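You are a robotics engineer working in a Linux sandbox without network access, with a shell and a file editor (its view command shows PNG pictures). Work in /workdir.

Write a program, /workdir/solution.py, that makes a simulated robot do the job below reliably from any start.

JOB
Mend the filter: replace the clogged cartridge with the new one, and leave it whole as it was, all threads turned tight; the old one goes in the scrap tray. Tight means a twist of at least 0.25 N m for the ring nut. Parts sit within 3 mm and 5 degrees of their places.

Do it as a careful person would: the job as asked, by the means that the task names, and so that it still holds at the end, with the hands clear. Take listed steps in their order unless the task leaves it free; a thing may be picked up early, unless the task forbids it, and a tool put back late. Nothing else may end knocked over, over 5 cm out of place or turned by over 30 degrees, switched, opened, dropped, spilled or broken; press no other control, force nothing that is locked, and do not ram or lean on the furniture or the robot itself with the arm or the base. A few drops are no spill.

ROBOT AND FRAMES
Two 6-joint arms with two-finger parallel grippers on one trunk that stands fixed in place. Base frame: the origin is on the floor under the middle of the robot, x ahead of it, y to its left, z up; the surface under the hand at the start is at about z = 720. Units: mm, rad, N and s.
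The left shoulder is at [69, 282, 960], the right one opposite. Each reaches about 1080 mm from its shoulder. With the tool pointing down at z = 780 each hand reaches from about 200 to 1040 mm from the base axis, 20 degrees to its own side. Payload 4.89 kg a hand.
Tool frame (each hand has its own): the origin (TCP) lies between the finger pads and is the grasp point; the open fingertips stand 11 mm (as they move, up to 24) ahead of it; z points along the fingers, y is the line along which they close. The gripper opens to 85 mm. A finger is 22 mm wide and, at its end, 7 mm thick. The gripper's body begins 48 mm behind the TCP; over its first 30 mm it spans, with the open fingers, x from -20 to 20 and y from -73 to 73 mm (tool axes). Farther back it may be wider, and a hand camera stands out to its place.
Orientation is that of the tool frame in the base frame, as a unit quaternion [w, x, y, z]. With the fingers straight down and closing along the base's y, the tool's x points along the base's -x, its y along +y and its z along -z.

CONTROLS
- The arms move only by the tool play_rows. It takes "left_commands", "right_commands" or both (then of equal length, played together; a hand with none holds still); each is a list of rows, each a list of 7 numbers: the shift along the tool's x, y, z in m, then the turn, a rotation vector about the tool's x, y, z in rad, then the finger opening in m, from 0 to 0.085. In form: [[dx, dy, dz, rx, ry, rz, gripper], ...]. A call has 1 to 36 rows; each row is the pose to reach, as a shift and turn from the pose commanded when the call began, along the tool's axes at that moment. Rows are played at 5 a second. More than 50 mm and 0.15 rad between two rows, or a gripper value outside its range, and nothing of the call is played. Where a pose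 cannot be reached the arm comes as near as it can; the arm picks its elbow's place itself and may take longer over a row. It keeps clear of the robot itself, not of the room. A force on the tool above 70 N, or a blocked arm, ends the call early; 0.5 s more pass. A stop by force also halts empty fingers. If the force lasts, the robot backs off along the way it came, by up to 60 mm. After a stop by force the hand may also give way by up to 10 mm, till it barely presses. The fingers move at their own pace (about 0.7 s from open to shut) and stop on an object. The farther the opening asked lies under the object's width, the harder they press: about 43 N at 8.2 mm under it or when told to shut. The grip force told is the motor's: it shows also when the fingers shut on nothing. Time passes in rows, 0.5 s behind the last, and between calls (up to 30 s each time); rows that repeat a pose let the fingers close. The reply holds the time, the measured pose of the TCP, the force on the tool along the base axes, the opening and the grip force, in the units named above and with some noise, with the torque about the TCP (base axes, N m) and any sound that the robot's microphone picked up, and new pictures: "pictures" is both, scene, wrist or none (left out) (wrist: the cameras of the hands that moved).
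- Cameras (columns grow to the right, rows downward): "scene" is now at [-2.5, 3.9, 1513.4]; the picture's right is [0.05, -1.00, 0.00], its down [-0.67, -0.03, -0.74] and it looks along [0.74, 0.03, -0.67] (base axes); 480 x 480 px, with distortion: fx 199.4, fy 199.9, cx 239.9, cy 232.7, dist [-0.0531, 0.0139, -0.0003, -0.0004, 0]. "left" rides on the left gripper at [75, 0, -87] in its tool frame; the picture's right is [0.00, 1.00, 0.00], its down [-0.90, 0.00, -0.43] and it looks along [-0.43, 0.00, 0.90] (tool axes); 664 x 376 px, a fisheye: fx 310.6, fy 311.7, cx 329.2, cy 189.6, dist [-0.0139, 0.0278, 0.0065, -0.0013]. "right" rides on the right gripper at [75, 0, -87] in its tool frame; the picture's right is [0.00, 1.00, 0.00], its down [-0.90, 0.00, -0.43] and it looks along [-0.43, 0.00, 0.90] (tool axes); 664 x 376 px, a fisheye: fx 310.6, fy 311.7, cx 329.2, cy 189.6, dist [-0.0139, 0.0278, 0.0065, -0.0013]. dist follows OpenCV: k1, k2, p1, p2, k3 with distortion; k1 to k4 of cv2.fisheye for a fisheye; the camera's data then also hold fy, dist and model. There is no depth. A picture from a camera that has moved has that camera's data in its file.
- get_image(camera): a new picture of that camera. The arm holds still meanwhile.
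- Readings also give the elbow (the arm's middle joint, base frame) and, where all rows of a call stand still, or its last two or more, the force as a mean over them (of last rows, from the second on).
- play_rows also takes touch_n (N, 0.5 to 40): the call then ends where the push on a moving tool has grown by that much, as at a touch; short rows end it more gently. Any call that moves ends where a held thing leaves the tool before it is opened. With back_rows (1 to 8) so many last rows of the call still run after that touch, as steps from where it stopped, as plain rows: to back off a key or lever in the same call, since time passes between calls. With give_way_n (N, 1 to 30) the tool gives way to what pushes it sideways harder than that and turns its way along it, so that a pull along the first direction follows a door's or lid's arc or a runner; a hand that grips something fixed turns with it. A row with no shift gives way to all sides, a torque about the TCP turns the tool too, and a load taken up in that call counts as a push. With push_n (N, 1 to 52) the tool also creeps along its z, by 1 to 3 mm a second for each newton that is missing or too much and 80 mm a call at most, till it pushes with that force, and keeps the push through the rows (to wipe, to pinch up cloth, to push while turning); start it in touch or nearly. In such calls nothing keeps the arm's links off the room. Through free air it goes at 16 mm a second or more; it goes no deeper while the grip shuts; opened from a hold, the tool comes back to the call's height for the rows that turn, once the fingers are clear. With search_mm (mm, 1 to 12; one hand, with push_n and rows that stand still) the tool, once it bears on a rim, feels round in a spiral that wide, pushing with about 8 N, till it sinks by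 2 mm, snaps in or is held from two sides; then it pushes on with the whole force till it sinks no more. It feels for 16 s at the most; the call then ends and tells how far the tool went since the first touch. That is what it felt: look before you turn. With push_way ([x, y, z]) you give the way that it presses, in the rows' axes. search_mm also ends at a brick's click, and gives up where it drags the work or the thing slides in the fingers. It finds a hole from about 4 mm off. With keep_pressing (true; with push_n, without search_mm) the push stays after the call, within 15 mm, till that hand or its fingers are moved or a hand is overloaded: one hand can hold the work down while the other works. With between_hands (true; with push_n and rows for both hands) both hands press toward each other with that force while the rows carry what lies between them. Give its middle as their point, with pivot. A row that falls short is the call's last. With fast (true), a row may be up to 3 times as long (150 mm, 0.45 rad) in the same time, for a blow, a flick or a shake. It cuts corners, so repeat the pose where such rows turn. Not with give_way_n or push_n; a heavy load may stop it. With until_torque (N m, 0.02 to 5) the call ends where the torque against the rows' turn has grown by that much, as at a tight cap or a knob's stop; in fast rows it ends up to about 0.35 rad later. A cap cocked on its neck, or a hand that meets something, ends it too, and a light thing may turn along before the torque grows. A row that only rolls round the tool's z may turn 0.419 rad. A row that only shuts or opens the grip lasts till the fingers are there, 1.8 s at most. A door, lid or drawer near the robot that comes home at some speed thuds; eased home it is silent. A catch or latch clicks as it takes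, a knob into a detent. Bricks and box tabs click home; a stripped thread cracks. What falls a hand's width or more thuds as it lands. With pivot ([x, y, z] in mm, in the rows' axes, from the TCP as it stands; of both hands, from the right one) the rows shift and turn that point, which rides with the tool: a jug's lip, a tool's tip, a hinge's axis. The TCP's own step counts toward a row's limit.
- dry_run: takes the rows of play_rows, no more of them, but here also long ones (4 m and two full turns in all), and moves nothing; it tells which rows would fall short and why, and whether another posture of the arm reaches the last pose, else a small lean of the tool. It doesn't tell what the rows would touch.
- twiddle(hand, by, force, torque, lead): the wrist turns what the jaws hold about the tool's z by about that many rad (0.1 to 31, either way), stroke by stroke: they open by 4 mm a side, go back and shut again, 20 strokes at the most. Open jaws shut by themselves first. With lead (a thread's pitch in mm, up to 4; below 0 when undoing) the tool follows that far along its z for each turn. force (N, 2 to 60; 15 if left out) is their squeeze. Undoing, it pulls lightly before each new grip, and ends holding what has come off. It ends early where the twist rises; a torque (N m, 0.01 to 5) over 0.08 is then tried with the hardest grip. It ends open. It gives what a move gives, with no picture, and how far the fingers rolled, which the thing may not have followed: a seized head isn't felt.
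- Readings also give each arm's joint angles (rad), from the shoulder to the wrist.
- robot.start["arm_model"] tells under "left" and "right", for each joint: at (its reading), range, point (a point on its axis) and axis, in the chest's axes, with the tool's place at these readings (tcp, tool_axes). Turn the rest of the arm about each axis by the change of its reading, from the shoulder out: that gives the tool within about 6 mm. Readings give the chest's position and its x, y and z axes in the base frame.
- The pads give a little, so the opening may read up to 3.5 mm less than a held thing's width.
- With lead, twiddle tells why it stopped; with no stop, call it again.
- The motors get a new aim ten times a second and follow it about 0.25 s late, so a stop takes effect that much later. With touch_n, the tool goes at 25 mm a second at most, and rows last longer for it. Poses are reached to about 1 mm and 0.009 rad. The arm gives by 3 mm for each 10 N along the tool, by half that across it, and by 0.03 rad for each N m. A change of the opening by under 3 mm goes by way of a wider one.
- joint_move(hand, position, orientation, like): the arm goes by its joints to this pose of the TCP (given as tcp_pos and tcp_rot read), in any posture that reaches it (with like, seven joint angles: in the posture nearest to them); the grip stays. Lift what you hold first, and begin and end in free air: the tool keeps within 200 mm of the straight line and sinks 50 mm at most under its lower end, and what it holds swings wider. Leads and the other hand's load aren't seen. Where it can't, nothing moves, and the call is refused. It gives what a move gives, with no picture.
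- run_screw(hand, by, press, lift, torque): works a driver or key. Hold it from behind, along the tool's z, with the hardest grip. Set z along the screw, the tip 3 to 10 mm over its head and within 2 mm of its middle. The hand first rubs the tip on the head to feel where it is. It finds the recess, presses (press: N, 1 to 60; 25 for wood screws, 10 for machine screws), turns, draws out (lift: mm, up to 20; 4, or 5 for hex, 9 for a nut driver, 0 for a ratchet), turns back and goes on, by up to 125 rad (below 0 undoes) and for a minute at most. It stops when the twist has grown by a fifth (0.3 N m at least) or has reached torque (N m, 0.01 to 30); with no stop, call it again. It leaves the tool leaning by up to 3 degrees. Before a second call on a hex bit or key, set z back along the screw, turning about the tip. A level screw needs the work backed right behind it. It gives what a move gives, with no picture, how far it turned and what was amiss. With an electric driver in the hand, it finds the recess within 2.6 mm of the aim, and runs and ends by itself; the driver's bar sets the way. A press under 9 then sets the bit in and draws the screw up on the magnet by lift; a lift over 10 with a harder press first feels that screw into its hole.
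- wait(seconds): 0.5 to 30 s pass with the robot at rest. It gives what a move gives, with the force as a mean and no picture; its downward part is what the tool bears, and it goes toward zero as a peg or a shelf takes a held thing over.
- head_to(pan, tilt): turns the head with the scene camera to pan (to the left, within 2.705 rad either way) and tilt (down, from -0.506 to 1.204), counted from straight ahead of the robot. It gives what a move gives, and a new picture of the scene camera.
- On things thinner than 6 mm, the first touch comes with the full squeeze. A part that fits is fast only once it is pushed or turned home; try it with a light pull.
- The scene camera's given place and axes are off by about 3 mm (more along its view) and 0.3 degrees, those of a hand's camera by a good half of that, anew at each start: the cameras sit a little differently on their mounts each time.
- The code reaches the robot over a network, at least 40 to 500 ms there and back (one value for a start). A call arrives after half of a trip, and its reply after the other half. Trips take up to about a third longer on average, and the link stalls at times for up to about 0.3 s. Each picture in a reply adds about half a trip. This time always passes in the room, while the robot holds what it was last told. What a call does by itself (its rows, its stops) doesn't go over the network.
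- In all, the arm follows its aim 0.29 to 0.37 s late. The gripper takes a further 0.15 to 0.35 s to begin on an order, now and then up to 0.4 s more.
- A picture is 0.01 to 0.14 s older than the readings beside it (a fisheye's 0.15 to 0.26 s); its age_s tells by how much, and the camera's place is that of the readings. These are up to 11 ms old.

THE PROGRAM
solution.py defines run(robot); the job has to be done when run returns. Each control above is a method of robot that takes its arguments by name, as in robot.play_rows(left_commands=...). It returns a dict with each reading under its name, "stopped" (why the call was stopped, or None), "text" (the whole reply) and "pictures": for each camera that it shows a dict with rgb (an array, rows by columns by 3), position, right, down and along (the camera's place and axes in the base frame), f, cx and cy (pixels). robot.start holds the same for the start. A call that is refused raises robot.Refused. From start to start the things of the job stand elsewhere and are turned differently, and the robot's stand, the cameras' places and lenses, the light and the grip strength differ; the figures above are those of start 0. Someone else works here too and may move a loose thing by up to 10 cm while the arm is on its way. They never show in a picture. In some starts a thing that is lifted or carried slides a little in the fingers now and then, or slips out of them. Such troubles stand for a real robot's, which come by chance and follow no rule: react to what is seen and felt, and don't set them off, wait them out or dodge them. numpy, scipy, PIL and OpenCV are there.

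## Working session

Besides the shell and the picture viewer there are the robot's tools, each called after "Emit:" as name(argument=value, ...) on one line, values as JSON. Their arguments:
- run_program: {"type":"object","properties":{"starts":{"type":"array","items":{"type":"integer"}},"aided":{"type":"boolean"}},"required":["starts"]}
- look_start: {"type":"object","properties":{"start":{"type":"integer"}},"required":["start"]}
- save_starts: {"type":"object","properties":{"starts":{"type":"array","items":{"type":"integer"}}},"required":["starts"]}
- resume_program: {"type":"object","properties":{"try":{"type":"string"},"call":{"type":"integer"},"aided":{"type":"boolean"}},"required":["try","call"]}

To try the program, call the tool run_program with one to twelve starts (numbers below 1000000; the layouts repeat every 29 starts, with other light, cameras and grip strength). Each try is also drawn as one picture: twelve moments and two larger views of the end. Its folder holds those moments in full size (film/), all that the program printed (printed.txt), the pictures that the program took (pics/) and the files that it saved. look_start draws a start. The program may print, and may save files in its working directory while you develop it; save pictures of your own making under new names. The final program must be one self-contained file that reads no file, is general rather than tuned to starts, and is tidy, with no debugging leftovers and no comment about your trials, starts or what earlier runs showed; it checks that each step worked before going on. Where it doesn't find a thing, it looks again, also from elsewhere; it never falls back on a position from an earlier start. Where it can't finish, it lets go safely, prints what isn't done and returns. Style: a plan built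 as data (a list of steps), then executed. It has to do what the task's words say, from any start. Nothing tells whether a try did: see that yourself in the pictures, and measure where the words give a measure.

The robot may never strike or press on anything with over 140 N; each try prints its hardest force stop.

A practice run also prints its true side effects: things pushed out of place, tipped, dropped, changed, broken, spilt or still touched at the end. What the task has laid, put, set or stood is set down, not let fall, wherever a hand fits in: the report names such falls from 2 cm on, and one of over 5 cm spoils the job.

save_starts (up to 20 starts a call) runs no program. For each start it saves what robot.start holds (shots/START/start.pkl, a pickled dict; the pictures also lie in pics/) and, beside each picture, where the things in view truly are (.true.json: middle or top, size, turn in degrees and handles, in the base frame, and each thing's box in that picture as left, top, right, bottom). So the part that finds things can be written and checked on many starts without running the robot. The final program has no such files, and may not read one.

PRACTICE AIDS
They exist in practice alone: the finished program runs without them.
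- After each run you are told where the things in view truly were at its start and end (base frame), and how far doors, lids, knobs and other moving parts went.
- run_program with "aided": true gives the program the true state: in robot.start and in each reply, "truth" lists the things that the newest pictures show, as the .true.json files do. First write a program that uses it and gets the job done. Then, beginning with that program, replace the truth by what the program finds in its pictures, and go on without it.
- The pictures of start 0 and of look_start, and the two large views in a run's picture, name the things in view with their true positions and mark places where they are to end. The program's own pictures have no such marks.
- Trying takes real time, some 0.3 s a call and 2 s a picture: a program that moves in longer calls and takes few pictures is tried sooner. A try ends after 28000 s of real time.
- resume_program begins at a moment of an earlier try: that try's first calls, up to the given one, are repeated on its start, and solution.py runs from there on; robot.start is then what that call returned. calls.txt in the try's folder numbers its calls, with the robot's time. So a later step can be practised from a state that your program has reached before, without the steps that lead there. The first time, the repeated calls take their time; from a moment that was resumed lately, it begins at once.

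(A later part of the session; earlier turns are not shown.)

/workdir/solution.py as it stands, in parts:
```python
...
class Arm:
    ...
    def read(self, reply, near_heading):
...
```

Emit:
run_program(starts=[601,602,603,604,605,606,607,608,611,618,622,627])

```text
start 601: the program ran to its end; ended at 653 s after 196 calls; force stops 0; side effects: none; picture: runs/044_start601/film.png
truly, at the start (base frame, mm): filter dome middle [632.0, 35.0, 812.0], turned -90.0 degrees; new cartridge middle [692.0, 281.0, 734.0], turned 25.0 degrees; ring nut middle [632.0, 35.0, 769.0], turned -90.0 degrees; scrap tray top [557.0, -245.0, 724.0], turned -90.0 degrees; scrap tray middle [557.0, -245.0, 735.0], turned -90.0 degrees; air coupling middle [582.0, -450.0, 757.0], turned -90.0 degrees; brass stem middle [532.0, -450.0, 759.0], turned -90.0 degrees; brass stem middle [482.0, -450.0, 759.0], turned -90.0 degrees; brass stem middle [432.0, -450.0, 759.0], turned -90.0 degrees; exhaust silencer middle [582.0, -500.0, 758.0], turned -90.0 degrees; brass stem middle [532.0, -500.0, 759.0], turned -90.0 degrees; brass stem middle [482.0, -500.0, 759.0], turned -90.0 degrees; stem rack middle [507.0, -475.0, 733.0], turned -90.0 degrees; cartridge rack middle [612.0, 344.0, 732.0], turned -57.0 degrees; brass stem middle [432.0, -500.0, 759.0], turned -90.0 degrees; filter leaflet middle [813.0, 84.0, 853.0], turned -91.0 degrees
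truly, at the end (base frame, mm): filter dome middle [632.0, 36.0, 812.0], turned -91.0 degrees; new cartridge middle [632.0, 35.0, 801.0], turned 165.0 degrees; ring nut middle [632.0, 35.0, 769.0], turned -56.0 degrees; clogged cartridge middle [566.0, -245.0, 738.0], turned -90.0 degrees; scrap tray top [557.0, -245.0, 724.0], turned -90.0 degrees; brass stem middle [432.0, -450.0, 759.0], turned -90.0 degrees; brass stem middle [482.0, -450.0, 759.0], turned -90.0 degrees; brass stem middle [432.0, -500.0, 759.0], turned -90.0 degrees; brass stem middle [482.0, -500.0, 759.0], turned -90.0 degrees; brass stem middle [532.0, -450.0, 759.0], turned -90.0 degrees; brass stem middle [532.0, -500.0, 759.0], turned -90.0 degrees; air coupling middle [582.0, -450.0, 757.0], turned -90.0 degrees; stem rack middle [507.0, -475.0, 733.0], turned -90.0 degrees; exhaust silencer middle [582.0, -500.0, 758.0], turned -90.0 degrees; black hose plug middle [444.0, 569.0, 727.0], turned -146.0 degrees; blue hose plug middle [394.0, 569.0, 727.0], turned -146.0 degrees
The filter is mended.

start 602: the program ran to its end; ended at 625 s after 198 calls; force stops 0; side effects: none; picture: runs/044_start602/film.png
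truly, at the start (base frame, mm): filter dome middle [632.0, 85.0, 812.0], turned -90.0 degrees; new cartridge middle [669.0, 225.0, 734.0], turned -114.0 degrees; ring nut middle [632.0, 85.0, 769.0], turned -90.0 degrees; scrap tray top [557.0, -195.0, 724.0], turned -90.0 degrees; scrap tray middle [557.0, -195.0, 735.0], turned -90.0 degrees; cartridge rack middle [567.0, 279.0, 732.0], turned -117.0 degrees; air coupling middle [582.0, -400.0, 757.0], turned -90.0 degrees; brass stem middle [532.0, -400.0, 759.0], turned -90.0 degrees; brass stem middle [482.0, -400.0, 759.0], turned -90.0 degrees; filter leaflet middle [799.0, 121.0, 853.0], turned -94.0 degrees; exhaust silencer middle [582.0, -450.0, 758.0], turned -90.0 degrees; brass stem middle [432.0, -400.0, 759.0], turned -90.0 degrees
truly, at the end (base frame, mm): filter dome middle [632.0, 85.0, 812.0], turned -90.0 degrees; new cartridge middle [632.0, 85.0, 801.0], turned -15.0 degrees; ring nut middle [632.0, 85.0, 769.0], turned 11.0 degrees; clogged cartridge middle [563.0, -190.0, 738.0], turned -91.0 degrees; scrap tray top [557.0, -195.0, 724.0], turned -90.0 degrees; brass stem middle [432.0, -450.0, 759.0], turned -90.0 degrees; brass stem middle [432.0, -400.0, 759.0], turned -90.0 degrees; brass stem middle [482.0, -450.0, 759.0], turned -90.0 degrees; brass stem middle [482.0, -400.0, 759.0], turned -90.0 degrees; brass stem middle [532.0, -450.0, 759.0], turned -90.0 degrees; brass stem middle [532.0, -400.0, 759.0], turned -90.0 degrees; stem rack middle [507.0, -425.0, 733.0], turned -90.0 degrees; exhaust silencer middle [582.0, -450.0, 758.0], turned -90.0 degrees; air coupling middle [582.0, -400.0, 757.0], turned -90.0 degrees; black hose plug middle [444.0, 619.0, 727.0], turned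 -146.0 degrees; blue hose plug middle [394.0, 619.0, 727.0], turned -146.0 degrees
The filter is mended.

start 603: the program ran to its end; ended at 567 s after 182 calls; force stops 0; side effects: none; picture: runs/044_start603/film.png
truly, at the start (base frame, mm): filter dome middle [632.0, 35.0, 812.0], turned -90.0 degrees; new cartridge middle [547.0, 390.0, 754.0], turned 69.0 degrees; ring nut middle [632.0, 35.0, 769.0], turned -90.0 degrees; scrap tray top [557.0, -245.0, 724.0], turned -90.0 degrees; scrap tray middle [557.0, -245.0, 735.0], turned -90.0 degrees; filter leaflet middle [808.0, -50.0, 853.0], turned -83.0 degrees; cartridge rack middle [567.0, 305.0, 732.0], turned -90.0 degrees; air coupling middle [582.0, -450.0, 757.0], turned -90.0 degrees; brass stem middle [532.0, -450.0, 759.0], turned -90.0 degrees; brass stem middle [482.0, -450.0, 759.0], turned -90.0 degrees; exhaust silencer middle [582.0, -500.0, 758.0], turned -90.0 degrees; yellow lead plug middle [494.0, 569.0, 727.0], turned -146.0 degrees; brass stem middle [532.0, -500.0, 759.0], turned -90.0 degrees; brass stem middle [432.0, -450.0, 759.0], turned -90.0 degrees
truly, at the end (base frame, mm): filter dome middle [632.0, 35.0, 812.0], turned -90.0 degrees; new cartridge middle [632.0, 35.0, 801.0], turned 70.0 degrees; ring nut middle [632.0, 35.0, 769.0], turned -50.0 degrees; clogged cartridge middle [559.0, -244.0, 738.0], turned -90.0 degrees; scrap tray top [557.0, -245.0, 724.0], turned -90.0 degrees; brass stem middle [432.0, -450.0, 759.0], turned -90.0 degrees; brass stem middle [482.0, -450.0, 759.0], turned -90.0 degrees; brass stem middle [432.0, -500.0, 759.0], turned -90.0 degrees; brass stem middle [482.0, -500.0, 759.0], turned -90.0 degrees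; brass stem middle [532.0, -450.0, 759.0], turned -90.0 degrees; brass stem middle [532.0, -500.0, 759.0], turned -90.0 degrees; air coupling middle [582.0, -450.0, 757.0], turned -90.0 degrees; stem rack middle [507.0, -475.0, 733.0], turned -90.0 degrees; exhaust silencer middle [582.0, -500.0, 758.0], turned -90.0 degrees; black hose plug middle [444.0, 569.0, 727.0], turned -146.0 degrees; blue hose plug middle [394.0, 569.0, 727.0], turned -146.0 degrees
The filter is mended.

start 604: the program ran to its end; ended at 588 s after 180 calls; force stops 0; side effects: none; picture: runs/044_start604/film.png
truly, at the start (base frame, mm): filter dome middle [632.0, 35.0, 812.0], turned -90.0 degrees; new cartridge middle [548.0, 318.0, 754.0], turned -7.0 degrees; ring nut middle [632.0, 35.0, 769.0], turned -90.0 degrees; scrap tray top [557.0, -245.0, 724.0], turned -90.0 degrees; scrap tray middle [557.0, -245.0, 735.0], turned -90.0 degrees; air coupling middle [582.0, -450.0, 757.0], turned -90.0 degrees; brass stem middle [532.0, -450.0, 759.0], turned -90.0 degrees; cartridge rack middle [622.0, 263.0, 732.0], turned -97.0 degrees; brass stem middle [482.0, -450.0, 759.0], turned -90.0 degrees; exhaust silencer middle [582.0, -500.0, 758.0], turned -90.0 degrees; brass stem middle [432.0, -450.0, 759.0], turned -90.0 degrees; brass stem middle [532.0, -500.0, 759.0], turned -90.0 degrees; brass stem middle [482.0, -500.0, 759.0], turned -90.0 degrees; stem rack middle [507.0, -475.0, 733.0], turned -90.0 degrees; brass stem middle [432.0, -500.0, 759.0], turned -90.0 degrees
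truly, at the end (base frame, mm): filter dome middle [632.0, 35.0, 812.0], turned -90.0 degrees; new cartridge middle [632.0, 35.0, 801.0], turned -11.0 degrees; ring nut middle [632.0, 35.0, 770.0], turned -39.0 degrees; clogged cartridge middle [563.0, -249.0, 738.0], turned -90.0 degrees; scrap tray top [557.0, -245.0, 724.0], turned -90.0 degrees; brass stem middle [432.0, -450.0, 759.0], turned -90.0 degrees; brass stem middle [482.0, -450.0, 759.0], turned -90.0 degrees; brass stem middle [432.0, -500.0, 759.0], turned -90.0 degrees; brass stem middle [482.0, -500.0, 759.0], turned -90.0 degrees; brass stem middle [532.0, -450.0, 759.0], turned -90.0 degrees; brass stem middle [532.0, -500.0, 759.0], turned -90.0 degrees; air coupling middle [582.0, -450.0, 757.0], turned -90.0 degrees; stem rack middle [507.0, -475.0, 733.0], turned -90.0 degrees; exhaust silencer middle [582.0, -500.0, 758.0], turned -90.0 degrees; black hose plug middle [444.0, 569.0, 727.0], turned -146.0 degrees; blue hose plug middle [394.0, 569.0, 727.0], turned -146.0 degrees
The filter is mended.

start 605: the program ran to its end; ended at 552 s after 185 calls; force stops 0; side effects: none; picture: runs/044_start605/film.png
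truly, at the start (base frame, mm): filter dome middle [632.0, 35.0, 812.0], turned -90.0 degrees; new cartridge middle [560.0, 217.0, 754.0], turned -102.0 degrees; ring nut middle [632.0, 35.0, 769.0], turned -90.0 degrees; scrap tray top [557.0, -245.0, 724.0], turned -90.0 degrees; scrap tray middle [557.0, -245.0, 735.0], turned -90.0 degrees; brass stem middle [532.0, -450.0, 759.0], turned -90.0 degrees; air coupling middle [582.0, -450.0, 757.0], turned -90.0 degrees; brass stem middle [482.0, -450.0, 759.0], turned -90.0 degrees; brass stem middle [432.0, -450.0, 759.0], turned -90.0 degrees; exhaust silencer middle [582.0, -500.0, 758.0], turned -90.0 degrees; brass stem middle [532.0, -500.0, 759.0], turned -90.0 degrees; brass stem middle [482.0, -500.0, 759.0], turned -90.0 degrees; stem rack middle [507.0, -475.0, 733.0], turned -90.0 degrees; brass stem middle [432.0, -500.0, 759.0], turned -90.0 degrees; cartridge rack middle [567.0, 305.0, 732.0], turned -90.0 degrees; filter leaflet middle [834.0, -39.0, 853.0], turned -89.0 degrees
truly, at the end (base frame, mm): filter dome middle [632.0, 35.0, 812.0], turned -89.0 degrees; new cartridge middle [632.0, 35.0, 801.0], turned -102.0 degrees; ring nut middle [632.0, 35.0, 770.0], turned 34.0 degrees; clogged cartridge middle [567.0, -245.0, 738.0], turned -91.0 degrees; scrap tray top [557.0, -245.0, 724.0], turned -90.0 degrees; brass stem middle [432.0, -450.0, 759.0], turned -90.0 degrees; brass stem middle [482.0, -450.0, 759.0], turned -90.0 degrees; brass stem middle [432.0, -500.0, 759.0], turned -90.0 degrees; brass stem middle [482.0, -500.0, 759.0], turned -90.0 degrees; brass stem middle [532.0, -450.0, 759.0], turned -90.0 degrees; brass stem middle [532.0, -500.0, 759.0], turned -90.0 degrees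; air coupling middle [582.0, -450.0, 757.0], turned -90.0 degrees; stem rack middle [507.0, -475.0, 733.0], turned -90.0 degrees; exhaust silencer middle [582.0, -500.0, 758.0], turned -90.0 degrees; black hose plug middle [444.0, 569.0, 727.0], turned -146.0 degrees; blue hose plug middle [394.0, 569.0, 727.0], turned -146.0 degrees
The filter is mended.

start 606: the program ran to its end; ended at 549 s after 181 calls; force stops 0; side effects: none; picture: runs/044_start606/film.png
truly, at the start (base frame, mm): filter dome middle [632.0, 35.0, 812.0], turned -90.0 degrees; new cartridge middle [667.0, 240.0, 754.0], turned 56.0 degrees; ring nut middle [632.0, 35.0, 769.0], turned -90.0 degrees; scrap tray top [557.0, -245.0, 724.0], turned -90.0 degrees; scrap tray middle [557.0, -245.0, 735.0], turned -90.0 degrees; cartridge rack middle [596.0, 268.0, 732.0], turned -68.0 degrees; air coupling middle [582.0, -450.0, 757.0], turned -90.0 degrees; filter leaflet middle [835.0, 119.0, 853.0], turned -89.0 degrees; brass stem middle [532.0, -450.0, 759.0], turned -90.0 degrees; brass stem middle [482.0, -450.0, 759.0], turned -90.0 degrees; exhaust silencer middle [582.0, -500.0, 758.0], turned -90.0 degrees; brass stem middle [532.0, -500.0, 759.0], turned -90.0 degrees; brass stem middle [432.0, -450.0, 759.0], turned -90.0 degrees; stem rack middle [507.0, -475.0, 733.0], turned -90.0 degrees; brass stem middle [482.0, -500.0, 759.0], turned -90.0 degrees; brass stem middle [432.0, -500.0, 759.0], turned -90.0 degrees
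truly, at the end (base frame, mm): filter dome middle [632.0, 35.0, 812.0], turned -90.0 degrees; new cartridge middle [632.0, 35.0, 801.0], turned 56.0 degrees; ring nut middle [632.0, 35.0, 769.0], turned -45.0 degrees; clogged cartridge middle [563.0, -248.0, 738.0], turned -91.0 degrees; scrap tray top [557.0, -245.0, 724.0], turned -90.0 degrees; brass stem middle [432.0, -450.0, 759.0], turned -90.0 degrees; brass stem middle [482.0, -450.0, 759.0], turned -90.0 degrees; brass stem middle [432.0, -500.0, 759.0], turned -90.0 degrees; brass stem middle [482.0, -500.0, 759.0], turned -90.0 degrees; brass stem middle [532.0, -450.0, 759.0], turned -90.0 degrees; brass stem middle [532.0, -500.0, 759.0], turned -90.0 degrees; air coupling middle [582.0, -450.0, 757.0], turned -90.0 degrees; stem rack middle [507.0, -475.0, 733.0], turned -90.0 degrees; exhaust silencer middle [582.0, -500.0, 758.0], turned -90.0 degrees; black hose plug middle [444.0, 569.0, 727.0], turned -146.0 degrees; blue hose plug middle [394.0, 569.0, 727.0], turned -146.0 degrees
The filter is mended.

start 607: the program ran to its end; ended at 566 s after 182 calls; force stops 0; side effects: none; picture: runs/044_start607/film.png
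truly, at the start (base frame, mm): filter dome middle [632.0, 35.0, 812.0], turned -90.0 degrees; new cartridge middle [525.0, 323.0, 754.0], turned 134.0 degrees; ring nut middle [632.0, 35.0, 769.0], turned -90.0 degrees; scrap tray top [557.0, -245.0, 724.0], turned -90.0 degrees; cartridge rack middle [594.0, 364.0, 732.0], turned -61.0 degrees; scrap tray middle [557.0, -245.0, 735.0], turned -90.0 degrees; filter leaflet middle [843.0, 77.0, 853.0], turned -88.0 degrees; air coupling middle [582.0, -450.0, 757.0], turned -90.0 degrees; brass stem middle [532.0, -450.0, 759.0], turned -90.0 degrees; brass stem middle [482.0, -450.0, 759.0], turned -90.0 degrees; exhaust silencer middle [582.0, -500.0, 758.0], turned -90.0 degrees
truly, at the end (base frame, mm): filter dome middle [632.0, 35.0, 812.0], turned -90.0 degrees; new cartridge middle [632.0, 35.0, 801.0], turned 135.0 degrees; ring nut middle [632.0, 35.0, 769.0], turned -48.0 degrees; clogged cartridge middle [568.0, -243.0, 738.0], turned -91.0 degrees; scrap tray top [557.0, -245.0, 724.0], turned -90.0 degrees; brass stem middle [432.0, -450.0, 759.0], turned -90.0 degrees; brass stem middle [482.0, -450.0, 759.0], turned -90.0 degrees; brass stem middle [432.0, -500.0, 759.0], turned -90.0 degrees; brass stem middle [482.0, -500.0, 759.0], turned -90.0 degrees; brass stem middle [532.0, -450.0, 759.0], turned -90.0 degrees; brass stem middle [532.0, -500.0, 759.0], turned -90.0 degrees; air coupling middle [582.0, -450.0, 757.0], turned -90.0 degrees; stem rack middle [507.0, -475.0, 733.0], turned -90.0 degrees; exhaust silencer middle [582.0, -500.0, 758.0], turned -90.0 degrees; black hose plug middle [444.0, 569.0, 727.0], turned -146.0 degrees; blue hose plug middle [394.0, 569.0, 727.0],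 turned -146.0 degrees
The filter is mended.

start 608: the program ran to its end; ended at 555 s after 174 calls; force stops 0; side effects: none; picture: runs/044_start608/film.png
truly, at the start (base frame, mm): filter dome middle [632.0, 85.0, 812.0], turned -90.0 degrees; new cartridge middle [481.0, 364.0, 754.0], turned 104.0 degrees; ring nut middle [632.0, 85.0, 769.0], turned -90.0 degrees; scrap tray top [557.0, -195.0, 724.0], turned -90.0 degrees; scrap tray middle [557.0, -195.0, 735.0], turned -90.0 degrees; brass stem middle [532.0, -400.0, 759.0], turned -90.0 degrees; air coupling middle [582.0, -400.0, 757.0], turned -90.0 degrees; brass stem middle [482.0, -400.0, 759.0], turned -90.0 degrees; cartridge rack middle [567.0, 355.0, 732.0], turned -90.0 degrees; brass stem middle [432.0, -400.0, 759.0], turned -90.0 degrees; exhaust silencer middle [582.0, -450.0, 758.0], turned -90.0 degrees; brass stem middle [532.0, -450.0, 759.0], turned -90.0 degrees; brass stem middle [482.0, -450.0, 759.0], turned -90.0 degrees; stem rack middle [507.0, -425.0, 733.0], turned -90.0 degrees; brass stem middle [432.0, -450.0, 759.0], turned -90.0 degrees
truly, at the end (base frame, mm): filter dome middle [632.0, 85.0, 812.0], turned -90.0 degrees; new cartridge middle [632.0, 85.0, 801.0], turned 105.0 degrees; ring nut middle [632.0, 85.0, 770.0], turned -40.0 degrees; clogged cartridge middle [562.0, -195.0, 738.0], turned -90.0 degrees; scrap tray top [557.0, -195.0, 724.0], turned -90.0 degrees; brass stem middle [432.0, -450.0, 759.0], turned -90.0 degrees; brass stem middle [432.0, -400.0, 759.0], turned -90.0 degrees; brass stem middle [482.0, -450.0, 759.0], turned -90.0 degrees; brass stem middle [482.0, -400.0, 759.0], turned -90.0 degrees;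 brass stem middle [532.0, -450.0, 759.0], turned -90.0 degrees; brass stem middle [532.0, -400.0, 759.0], turned -90.0 degrees; exhaust silencer middle [582.0, -450.0, 758.0], turned -90.0 degrees; stem rack middle [507.0, -425.0, 733.0], turned -90.0 degrees; air coupling middle [582.0, -400.0, 757.0], turned -90.0 degrees; cartridge rack middle [567.0, 355.0, 732.0], turned -90.0 degrees; black hose plug middle [444.0, 619.0, 727.0], turned -146.0 degrees
The filter is mended.

start 611: the program ran to its end; ended at 535 s after 181 calls; force stops 0; side effects: none; picture: runs/044_start611/film.png
truly, at the start (base frame, mm): filter dome middle [632.0, 35.0, 812.0], turned -90.0 degrees; new cartridge middle [563.0, 387.0, 754.0], turned 131.0 degrees; ring nut middle [632.0, 35.0, 769.0], turned -90.0 degrees; scrap tray top [557.0, -245.0, 724.0], turned -90.0 degrees; cartridge rack middle [567.0, 305.0, 732.0], turned -90.0 degrees; filter leaflet middle [838.0, 154.0, 853.0], turned -86.0 degrees; scrap tray middle [557.0, -245.0, 735.0], turned -90.0 degrees; air coupling middle [582.0, -450.0, 757.0], turned -90.0 degrees; brass stem middle [532.0, -450.0, 759.0], turned -90.0 degrees; brass stem middle [482.0, -450.0, 759.0], turned -90.0 degrees
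truly, at the end (base frame, mm): filter dome middle [632.0, 35.0, 812.0], turned -89.0 degrees; new cartridge middle [632.0, 35.0, 801.0], turned 132.0 degrees; ring nut middle [632.0, 35.0, 769.0], turned -53.0 degrees; clogged cartridge middle [566.0, -244.0, 738.0], turned -89.0 degrees; scrap tray top [557.0, -245.0, 724.0], turned -90.0 degrees; brass stem middle [432.0, -450.0, 759.0], turned -90.0 degrees; brass stem middle [482.0, -450.0, 759.0], turned -90.0 degrees; brass stem middle [432.0, -500.0, 759.0], turned -90.0 degrees; brass stem middle [482.0, -500.0, 759.0], turned -90.0 degrees; brass stem middle [532.0, -450.0, 759.0], turned -90.0 degrees; brass stem middle [532.0, -500.0, 759.0], turned -90.0 degrees; air coupling middle [582.0, -450.0, 757.0], turned -90.0 degrees; stem rack middle [507.0, -475.0, 733.0], turned -90.0 degrees; exhaust silencer middle [582.0, -500.0, 758.0], turned -90.0 degrees; black hose plug middle [444.0, 569.0, 727.0], turned -146.0 degrees; blue hose plug middle [394.0, 569.0, 727.0], turned -146.0 degrees
The filter is mended.

start 618: the program ran to its end; ended at 657 s after 213 calls; force stops 0; side effects: none; picture: runs/044_start618/film.png
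truly, at the start (base frame, mm): filter dome middle [632.0, 35.0, 812.0], turned -90.0 degrees; new cartridge middle [461.0, 273.0, 734.0], turned 149.0 degrees; ring nut middle [632.0, 35.0, 769.0], turned -90.0 degrees; scrap tray top [557.0, -245.0, 724.0], turned -90.0 degrees; scrap tray middle [557.0, -245.0, 735.0], turned -90.0 degrees; cartridge rack middle [537.0, 315.0, 732.0], turned -121.0 degrees; filter leaflet middle [823.0, 43.0, 853.0], turned -97.0 degrees; brass stem middle [532.0, -450.0, 759.0], turned -90.0 degrees; air coupling middle [582.0, -450.0, 757.0], turned -90.0 degrees; brass stem middle [482.0, -450.0, 759.0], turned -90.0 degrees; yellow lead plug middle [494.0, 569.0, 727.0], turned -146.0 degrees; brass stem middle [432.0, -450.0, 759.0], turned -90.0 degrees
truly, at the end (base frame, mm): filter dome middle [632.0, 35.0, 812.0], turned -90.0 degrees; new cartridge middle [632.0, 35.0, 801.0], turned -105.0 degrees; ring nut middle [632.0, 35.0, 769.0], turned -54.0 degrees; clogged cartridge middle [565.0, -248.0, 738.0], turned -89.0 degrees; scrap tray top [557.0, -245.0, 724.0], turned -90.0 degrees; brass stem middle [432.0, -450.0, 759.0], turned -90.0 degrees; brass stem middle [482.0, -450.0, 759.0], turned -90.0 degrees; brass stem middle [432.0, -500.0, 759.0], turned -90.0 degrees; brass stem middle [482.0, -500.0, 759.0], turned -90.0 degrees; brass stem middle [532.0, -450.0, 759.0], turned -90.0 degrees; brass stem middle [532.0, -500.0, 759.0], turned -90.0 degrees; air coupling middle [582.0, -450.0, 757.0], turned -90.0 degrees; stem rack middle [507.0, -475.0, 733.0], turned -90.0 degrees; exhaust silencer middle [582.0, -500.0, 758.0], turned -90.0 degrees; black hose plug middle [444.0, 569.0, 727.0], turned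 -146.0 degrees; blue hose plug middle [394.0, 569.0, 727.0], turned -146.0 degrees
push the new cartridge home: the new cartridge is no longer where it was
push the new cartridge home: the new cartridge slipped from the fingers
The filter is mended.

start 622: the program ran to its end; ended at 565 s after 181 calls; force stops 0; side effects: none; picture: runs/044_start622/film.png
truly, at the start (base frame, mm): filter dome middle [632.0, 35.0, 812.0], turned -90.0 degrees; new cartridge middle [451.0, 261.0, 754.0], turned 90.0 degrees; ring nut middle [632.0, 35.0, 769.0], turned -90.0 degrees; scrap tray top [557.0, -245.0, 724.0], turned -90.0 degrees; cartridge rack middle [567.0, 305.0, 732.0], turned -90.0 degrees; scrap tray middle [557.0, -245.0, 735.0], turned -90.0 degrees; air coupling middle [582.0, -450.0, 757.0], turned -90.0 degrees; brass stem middle [532.0, -450.0, 759.0], turned -90.0 degrees; filter leaflet middle [829.0, -82.0, 853.0], turned -97.0 degrees; exhaust silencer middle [582.0, -500.0, 758.0], turned -90.0 degrees; brass stem middle [482.0, -450.0, 759.0], turned -90.0 degrees; brass stem middle [532.0, -500.0, 759.0], turned -90.0 degrees; brass stem middle [432.0, -450.0, 759.0], turned -90.0 degrees; brass stem middle [482.0, -500.0, 759.0], turned -90.0 degrees; stem rack middle [507.0, -475.0, 733.0], turned -90.0 degrees; brass stem middle [432.0, -500.0, 759.0], turned -90.0 degrees
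truly, at the end (base frame, mm): filter dome middle [632.0, 35.0, 812.0], turned -90.0 degrees; new cartridge middle [632.0, 35.0, 801.0], turned 90.0 degrees; ring nut middle [632.0, 35.0, 769.0], turned -57.0 degrees; clogged cartridge middle [562.0, -241.0, 738.0], turned -90.0 degrees; scrap tray top [557.0, -245.0, 724.0], turned -90.0 degrees; brass stem middle [432.0, -450.0, 759.0], turned -90.0 degrees; brass stem middle [482.0, -450.0, 759.0], turned -90.0 degrees; brass stem middle [432.0, -500.0, 759.0], turned -90.0 degrees; brass stem middle [482.0, -500.0, 759.0], turned -90.0 degrees; brass stem middle [532.0, -450.0, 759.0], turned -90.0 degrees; brass stem middle [532.0, -500.0, 759.0], turned -90.0 degrees; air coupling middle [582.0, -450.0, 757.0], turned -90.0 degrees; stem rack middle [507.0, -475.0, 733.0], turned -90.0 degrees; exhaust silencer middle [582.0, -500.0, 758.0], turned -90.0 degrees; black hose plug middle [444.0, 569.0, 727.0], turned -146.0 degrees; blue hose plug middle [394.0, 569.0, 727.0], turned -146.0 degrees
The filter is mended.

start 627: the program ran to its end; ended at 554 s after 172 calls; force stops 0; side effects: none; picture: runs/044_start627/film.png
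truly, at the start (base frame, mm): filter dome middle [632.0, 35.0, 812.0], turned -90.0 degrees; new cartridge middle [644.0, 168.0, 754.0], turned -60.0 degrees; ring nut middle [632.0, 35.0, 769.0], turned -90.0 degrees; scrap tray top [557.0, -245.0, 724.0], turned -90.0 degrees; cartridge rack middle [567.0, 305.0, 732.0], turned -90.0 degrees; scrap tray middle [557.0, -245.0, 735.0], turned -90.0 degrees; air coupling middle [582.0, -450.0, 757.0], turned -90.0 degrees; brass stem middle [532.0, -450.0, 759.0], turned -90.0 degrees; filter leaflet middle [838.0, 71.0, 853.0], turned -84.0 degrees; brass stem middle [482.0, -450.0, 759.0], turned -90.0 degrees; exhaust silencer middle [582.0, -500.0, 758.0], turned -90.0 degrees; brass stem middle [532.0, -500.0, 759.0], turned -90.0 degrees; brass stem middle [432.0, -450.0, 759.0], turned -90.0 degrees; stem rack middle [507.0, -475.0, 733.0], turned -90.0 degrees; brass stem middle [482.0, -500.0, 759.0], turned -90.0 degrees; yellow lead plug middle [494.0, 569.0, 727.0], turned -146.0 degrees
truly, at the end (base frame, mm): filter dome middle [632.0, 35.0, 812.0], turned -90.0 degrees; new cartridge middle [632.0, 35.0, 801.0], turned -59.0 degrees; ring nut middle [632.0, 35.0, 769.0], turned -55.0 degrees; clogged cartridge middle [560.0, -240.0, 738.0], turned -91.0 degrees; scrap tray top [557.0, -245.0, 724.0], turned -90.0 degrees; brass stem middle [432.0, -450.0, 759.0], turned -90.0 degrees; brass stem middle [482.0, -450.0, 759.0], turned -90.0 degrees; brass stem middle [432.0, -500.0, 759.0], turned -90.0 degrees; brass stem middle [482.0, -500.0, 759.0], turned -90.0 degrees; brass stem middle [532.0, -450.0, 759.0], turned -90.0 degrees; brass stem middle [532.0, -500.0, 759.0], turned -90.0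 degrees; air coupling middle [582.0, -450.0, 757.0], turned -90.0 degrees; stem rack middle [507.0, -475.0, 733.0], turned -90.0 degrees; exhaust silencer middle [582.0, -500.0, 758.0], turned -90.0 degrees; black hose plug middle [444.0, 569.0, 727.0], turned -146.0 degrees; blue hose plug middle [394.0, 569.0, 727.0], turned -146.0 degrees
The filter is mended.
```

```bash
cd /workdir && cmp solution.py dev/sol_v5.py && echo same && wc -l solution.py && python3 -c "import ast;ast.parse(open('solution.py').read());print('ok')" && cat runs/044_start618/printed.txt | head -60
```

```text
same
819 solution.py
ok
push the new cartridge home: the new cartridge is no longer where it was
push the new cartridge home: the new cartridge slipped from the fingers
The filter is mended.
```

View /workdir/runs/044_start618/film.png

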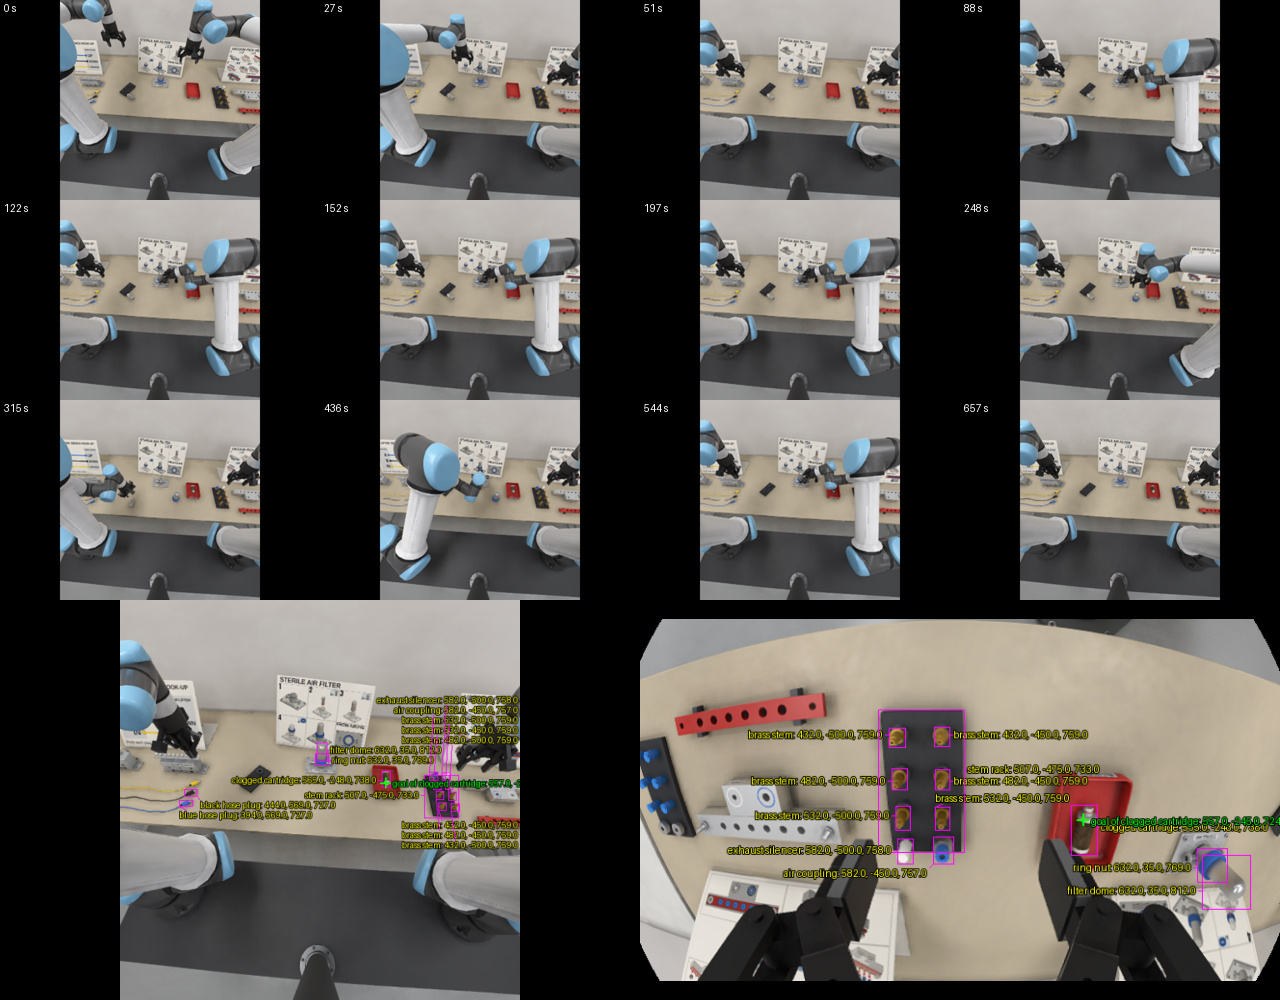

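```bash
cd /workdir && grep -nEi "truth|pickle|open\(|imwrite|debug|TODO|start [0-9]|trial|earlier run" solution.py; echo "grep rc $?"; sed -n 1,40p solution.py; echo ...; tail -70 solution.py; for d in runs/044_start*; do echo "$d: $(tr '\n' '|' < $d/printed.txt)"; done
```

```text
grep rc 1
"""Mend the filter: open it, swap the clogged cartridge for the new one, and close it tight.

Things are found by fitting cylinders to pictures of the hand cameras; the filter's axis and
the seat of each part are then felt. Lengths are in mm, angles in rad, places in the base frame.
"""
from itertools import product
from typing import Callable, NamedTuple

import cv2
import numpy as np
from scipy.spatial.transform import Rotation

# Heights of the work
TABLE = 720.0
TRAY_FLOOR = TABLE + 4
SOCKET = TABLE + 46  # foot of a cartridge that is home
SEAT = TABLE + 50  # foot of the dome on the filter
NUT_DOWN = TABLE + 49.5  # middle of the nut, screwed down
LOW_PASS, HIGH_PASS = TABLE + 105, TABLE + 158  # a load's foot clears the bench, or the filter too

# The ring nut: the dome bars a grip from above, so the hand turns it aslant, stroke by stroke
THREAD = 19.0  # turn from the thread's start to the seat
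LEAD = 2.5 / (2 * np.pi)
NUT_SLANT = np.radians(52)
STROKE_LOW, STROKE_HIGH = 0.35, 1.45
NUT_OPEN, NUT_FIRM, NUT_HARD = 70, 49, 44
TIGHT = 0.55  # N m, a good twice what is asked

# The hands
FINGERTIP = 24.0  # ahead of the TCP, fingers shut
TRAVEL_Z = TABLE + 175
SURVEY_Z = TABLE + 240
REST = (430, 430, TABLE + 280)  # y counts toward the hand's own side, as in VIEWPOINTS
VIEWPOINTS = [(610, 160), (470, 300), (620, 380), (470, 60), (620, -60), (470, -200), (350, 300), (350, 0)]
BENCH_LOW, BENCH_HIGH = np.array([280, -540]), np.array([740, 540])
CLEAR = 160.0  # what stands this far from the filter is out of the hands' way
DOWNWARD = (0.0, 0.0, 0.0)
TRIES = 7

UP = np.array([0.0, 0.0, 1.0])
...
            self.put_aside(arm, spot)
            pose = self.find(arm, NEW)
        if stands(pose):
            self.take_standing(arm, pose)
            self.insert(arm, SOCKET, DOWNWARD, 22)
        else:
            check(abs(pose[3]) < 0.5, "the new cartridge rolled askew")
            self.take(arm, NEW, pose, (pose[3], -np.pi / 4, 0), 45, 18, 20)
            self.insert(arm, SOCKET, (0, np.pi / 4, 0), 22)

    def refit_dome(self):
        self.headroom = HIGH_PASS
        self.use(self.right)
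        self.take_dome()
        self.insert(self.right, SEAT, DOWNWARD, 12)

    def tighten_nut(self):
        self.reach_nut()
        while True:
            check(self.turned < 2 * THREAD, "the nut turns without getting tight")
            self.stroke(STROKE_HIGH, NUT_OPEN)
            turn = 0.12 if self.turned < THREAD - 2.5 else 0.06
            resisted = self.stroke(STROKE_LOW, NUT_FIRM, turn, until_torque=TIGHT / 2)
            if (resisted or self.turned > THREAD + 1) and self.nut_is_tight():
                break
        self.leave_nut()
        if self.turned < THREAD - 3:
            self.undo_nut()
            self.refit_dome()
            raise Setback("the nut bound before it was down")

    def clear_hands(self):
        self.left.rest()
        self.right.rest()


PLAN = [
    ("find the filter", Job.find_filter),
    ("find the new cartridge and see that it is out of the way", Job.make_room),
    ("find the scrap tray", Job.find_tray),
    ("undo the ring nut", Job.undo_nut),
    ("stand the dome and the nut aside", Job.remove_dome),
    ("lay the clogged cartridge in the scrap tray", Job.scrap_old_cartridge),
    ("push the new cartridge home", Job.fit_new_cartridge),
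    ("put the dome and the nut back", Job.refit_dome),
    ("turn the ring nut tight", Job.tighten_nut),
    ("take the hands clear", Job.clear_hands),
]


def attempt(robot, job, name, action):
    """Carry out an action, letting go and beginning it anew after a setback. Tells whether it worked."""
    for count in range(TRIES):
        try:
            if count:
                job.let_go()
            action(job)
            return True
        except (Setback, robot.Refused) as trouble:
            print(f"{name}: {trouble}")
    return False


def run(robot):
    job, steps = Job(robot), list(PLAN)
    while steps and attempt(robot, job, *steps[0]):
        del steps[0]
    if len(steps) > 1 and attempt(robot, job, "let go", Job.let_go) and attempt(robot, job, *steps[-1]):
        del steps[-1]
    print("Not done: " + "; ".join(name for name, _ in steps) if steps else "The filter is mended.")
runs/044_start601: The filter is mended.|
runs/044_start602: The filter is mended.|
runs/044_start603: The filter is mended.|
runs/044_start604: The filter is mended.|
runs/044_start605: The filter is mended.|
runs/044_start606: The filter is mended.|
runs/044_start607: The filter is mended.|
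runs/044_start608: The filter is mended.|
runs/044_start611: The filter is mended.|
runs/044_start618: push the new cartridge home: the new cartridge is no longer where it was|push the new cartridge home: the new cartridge slipped from the fingers|The filter is mended.|
runs/044_start622: The filter is mended.|
runs/044_start627: The filter is mended.|
```

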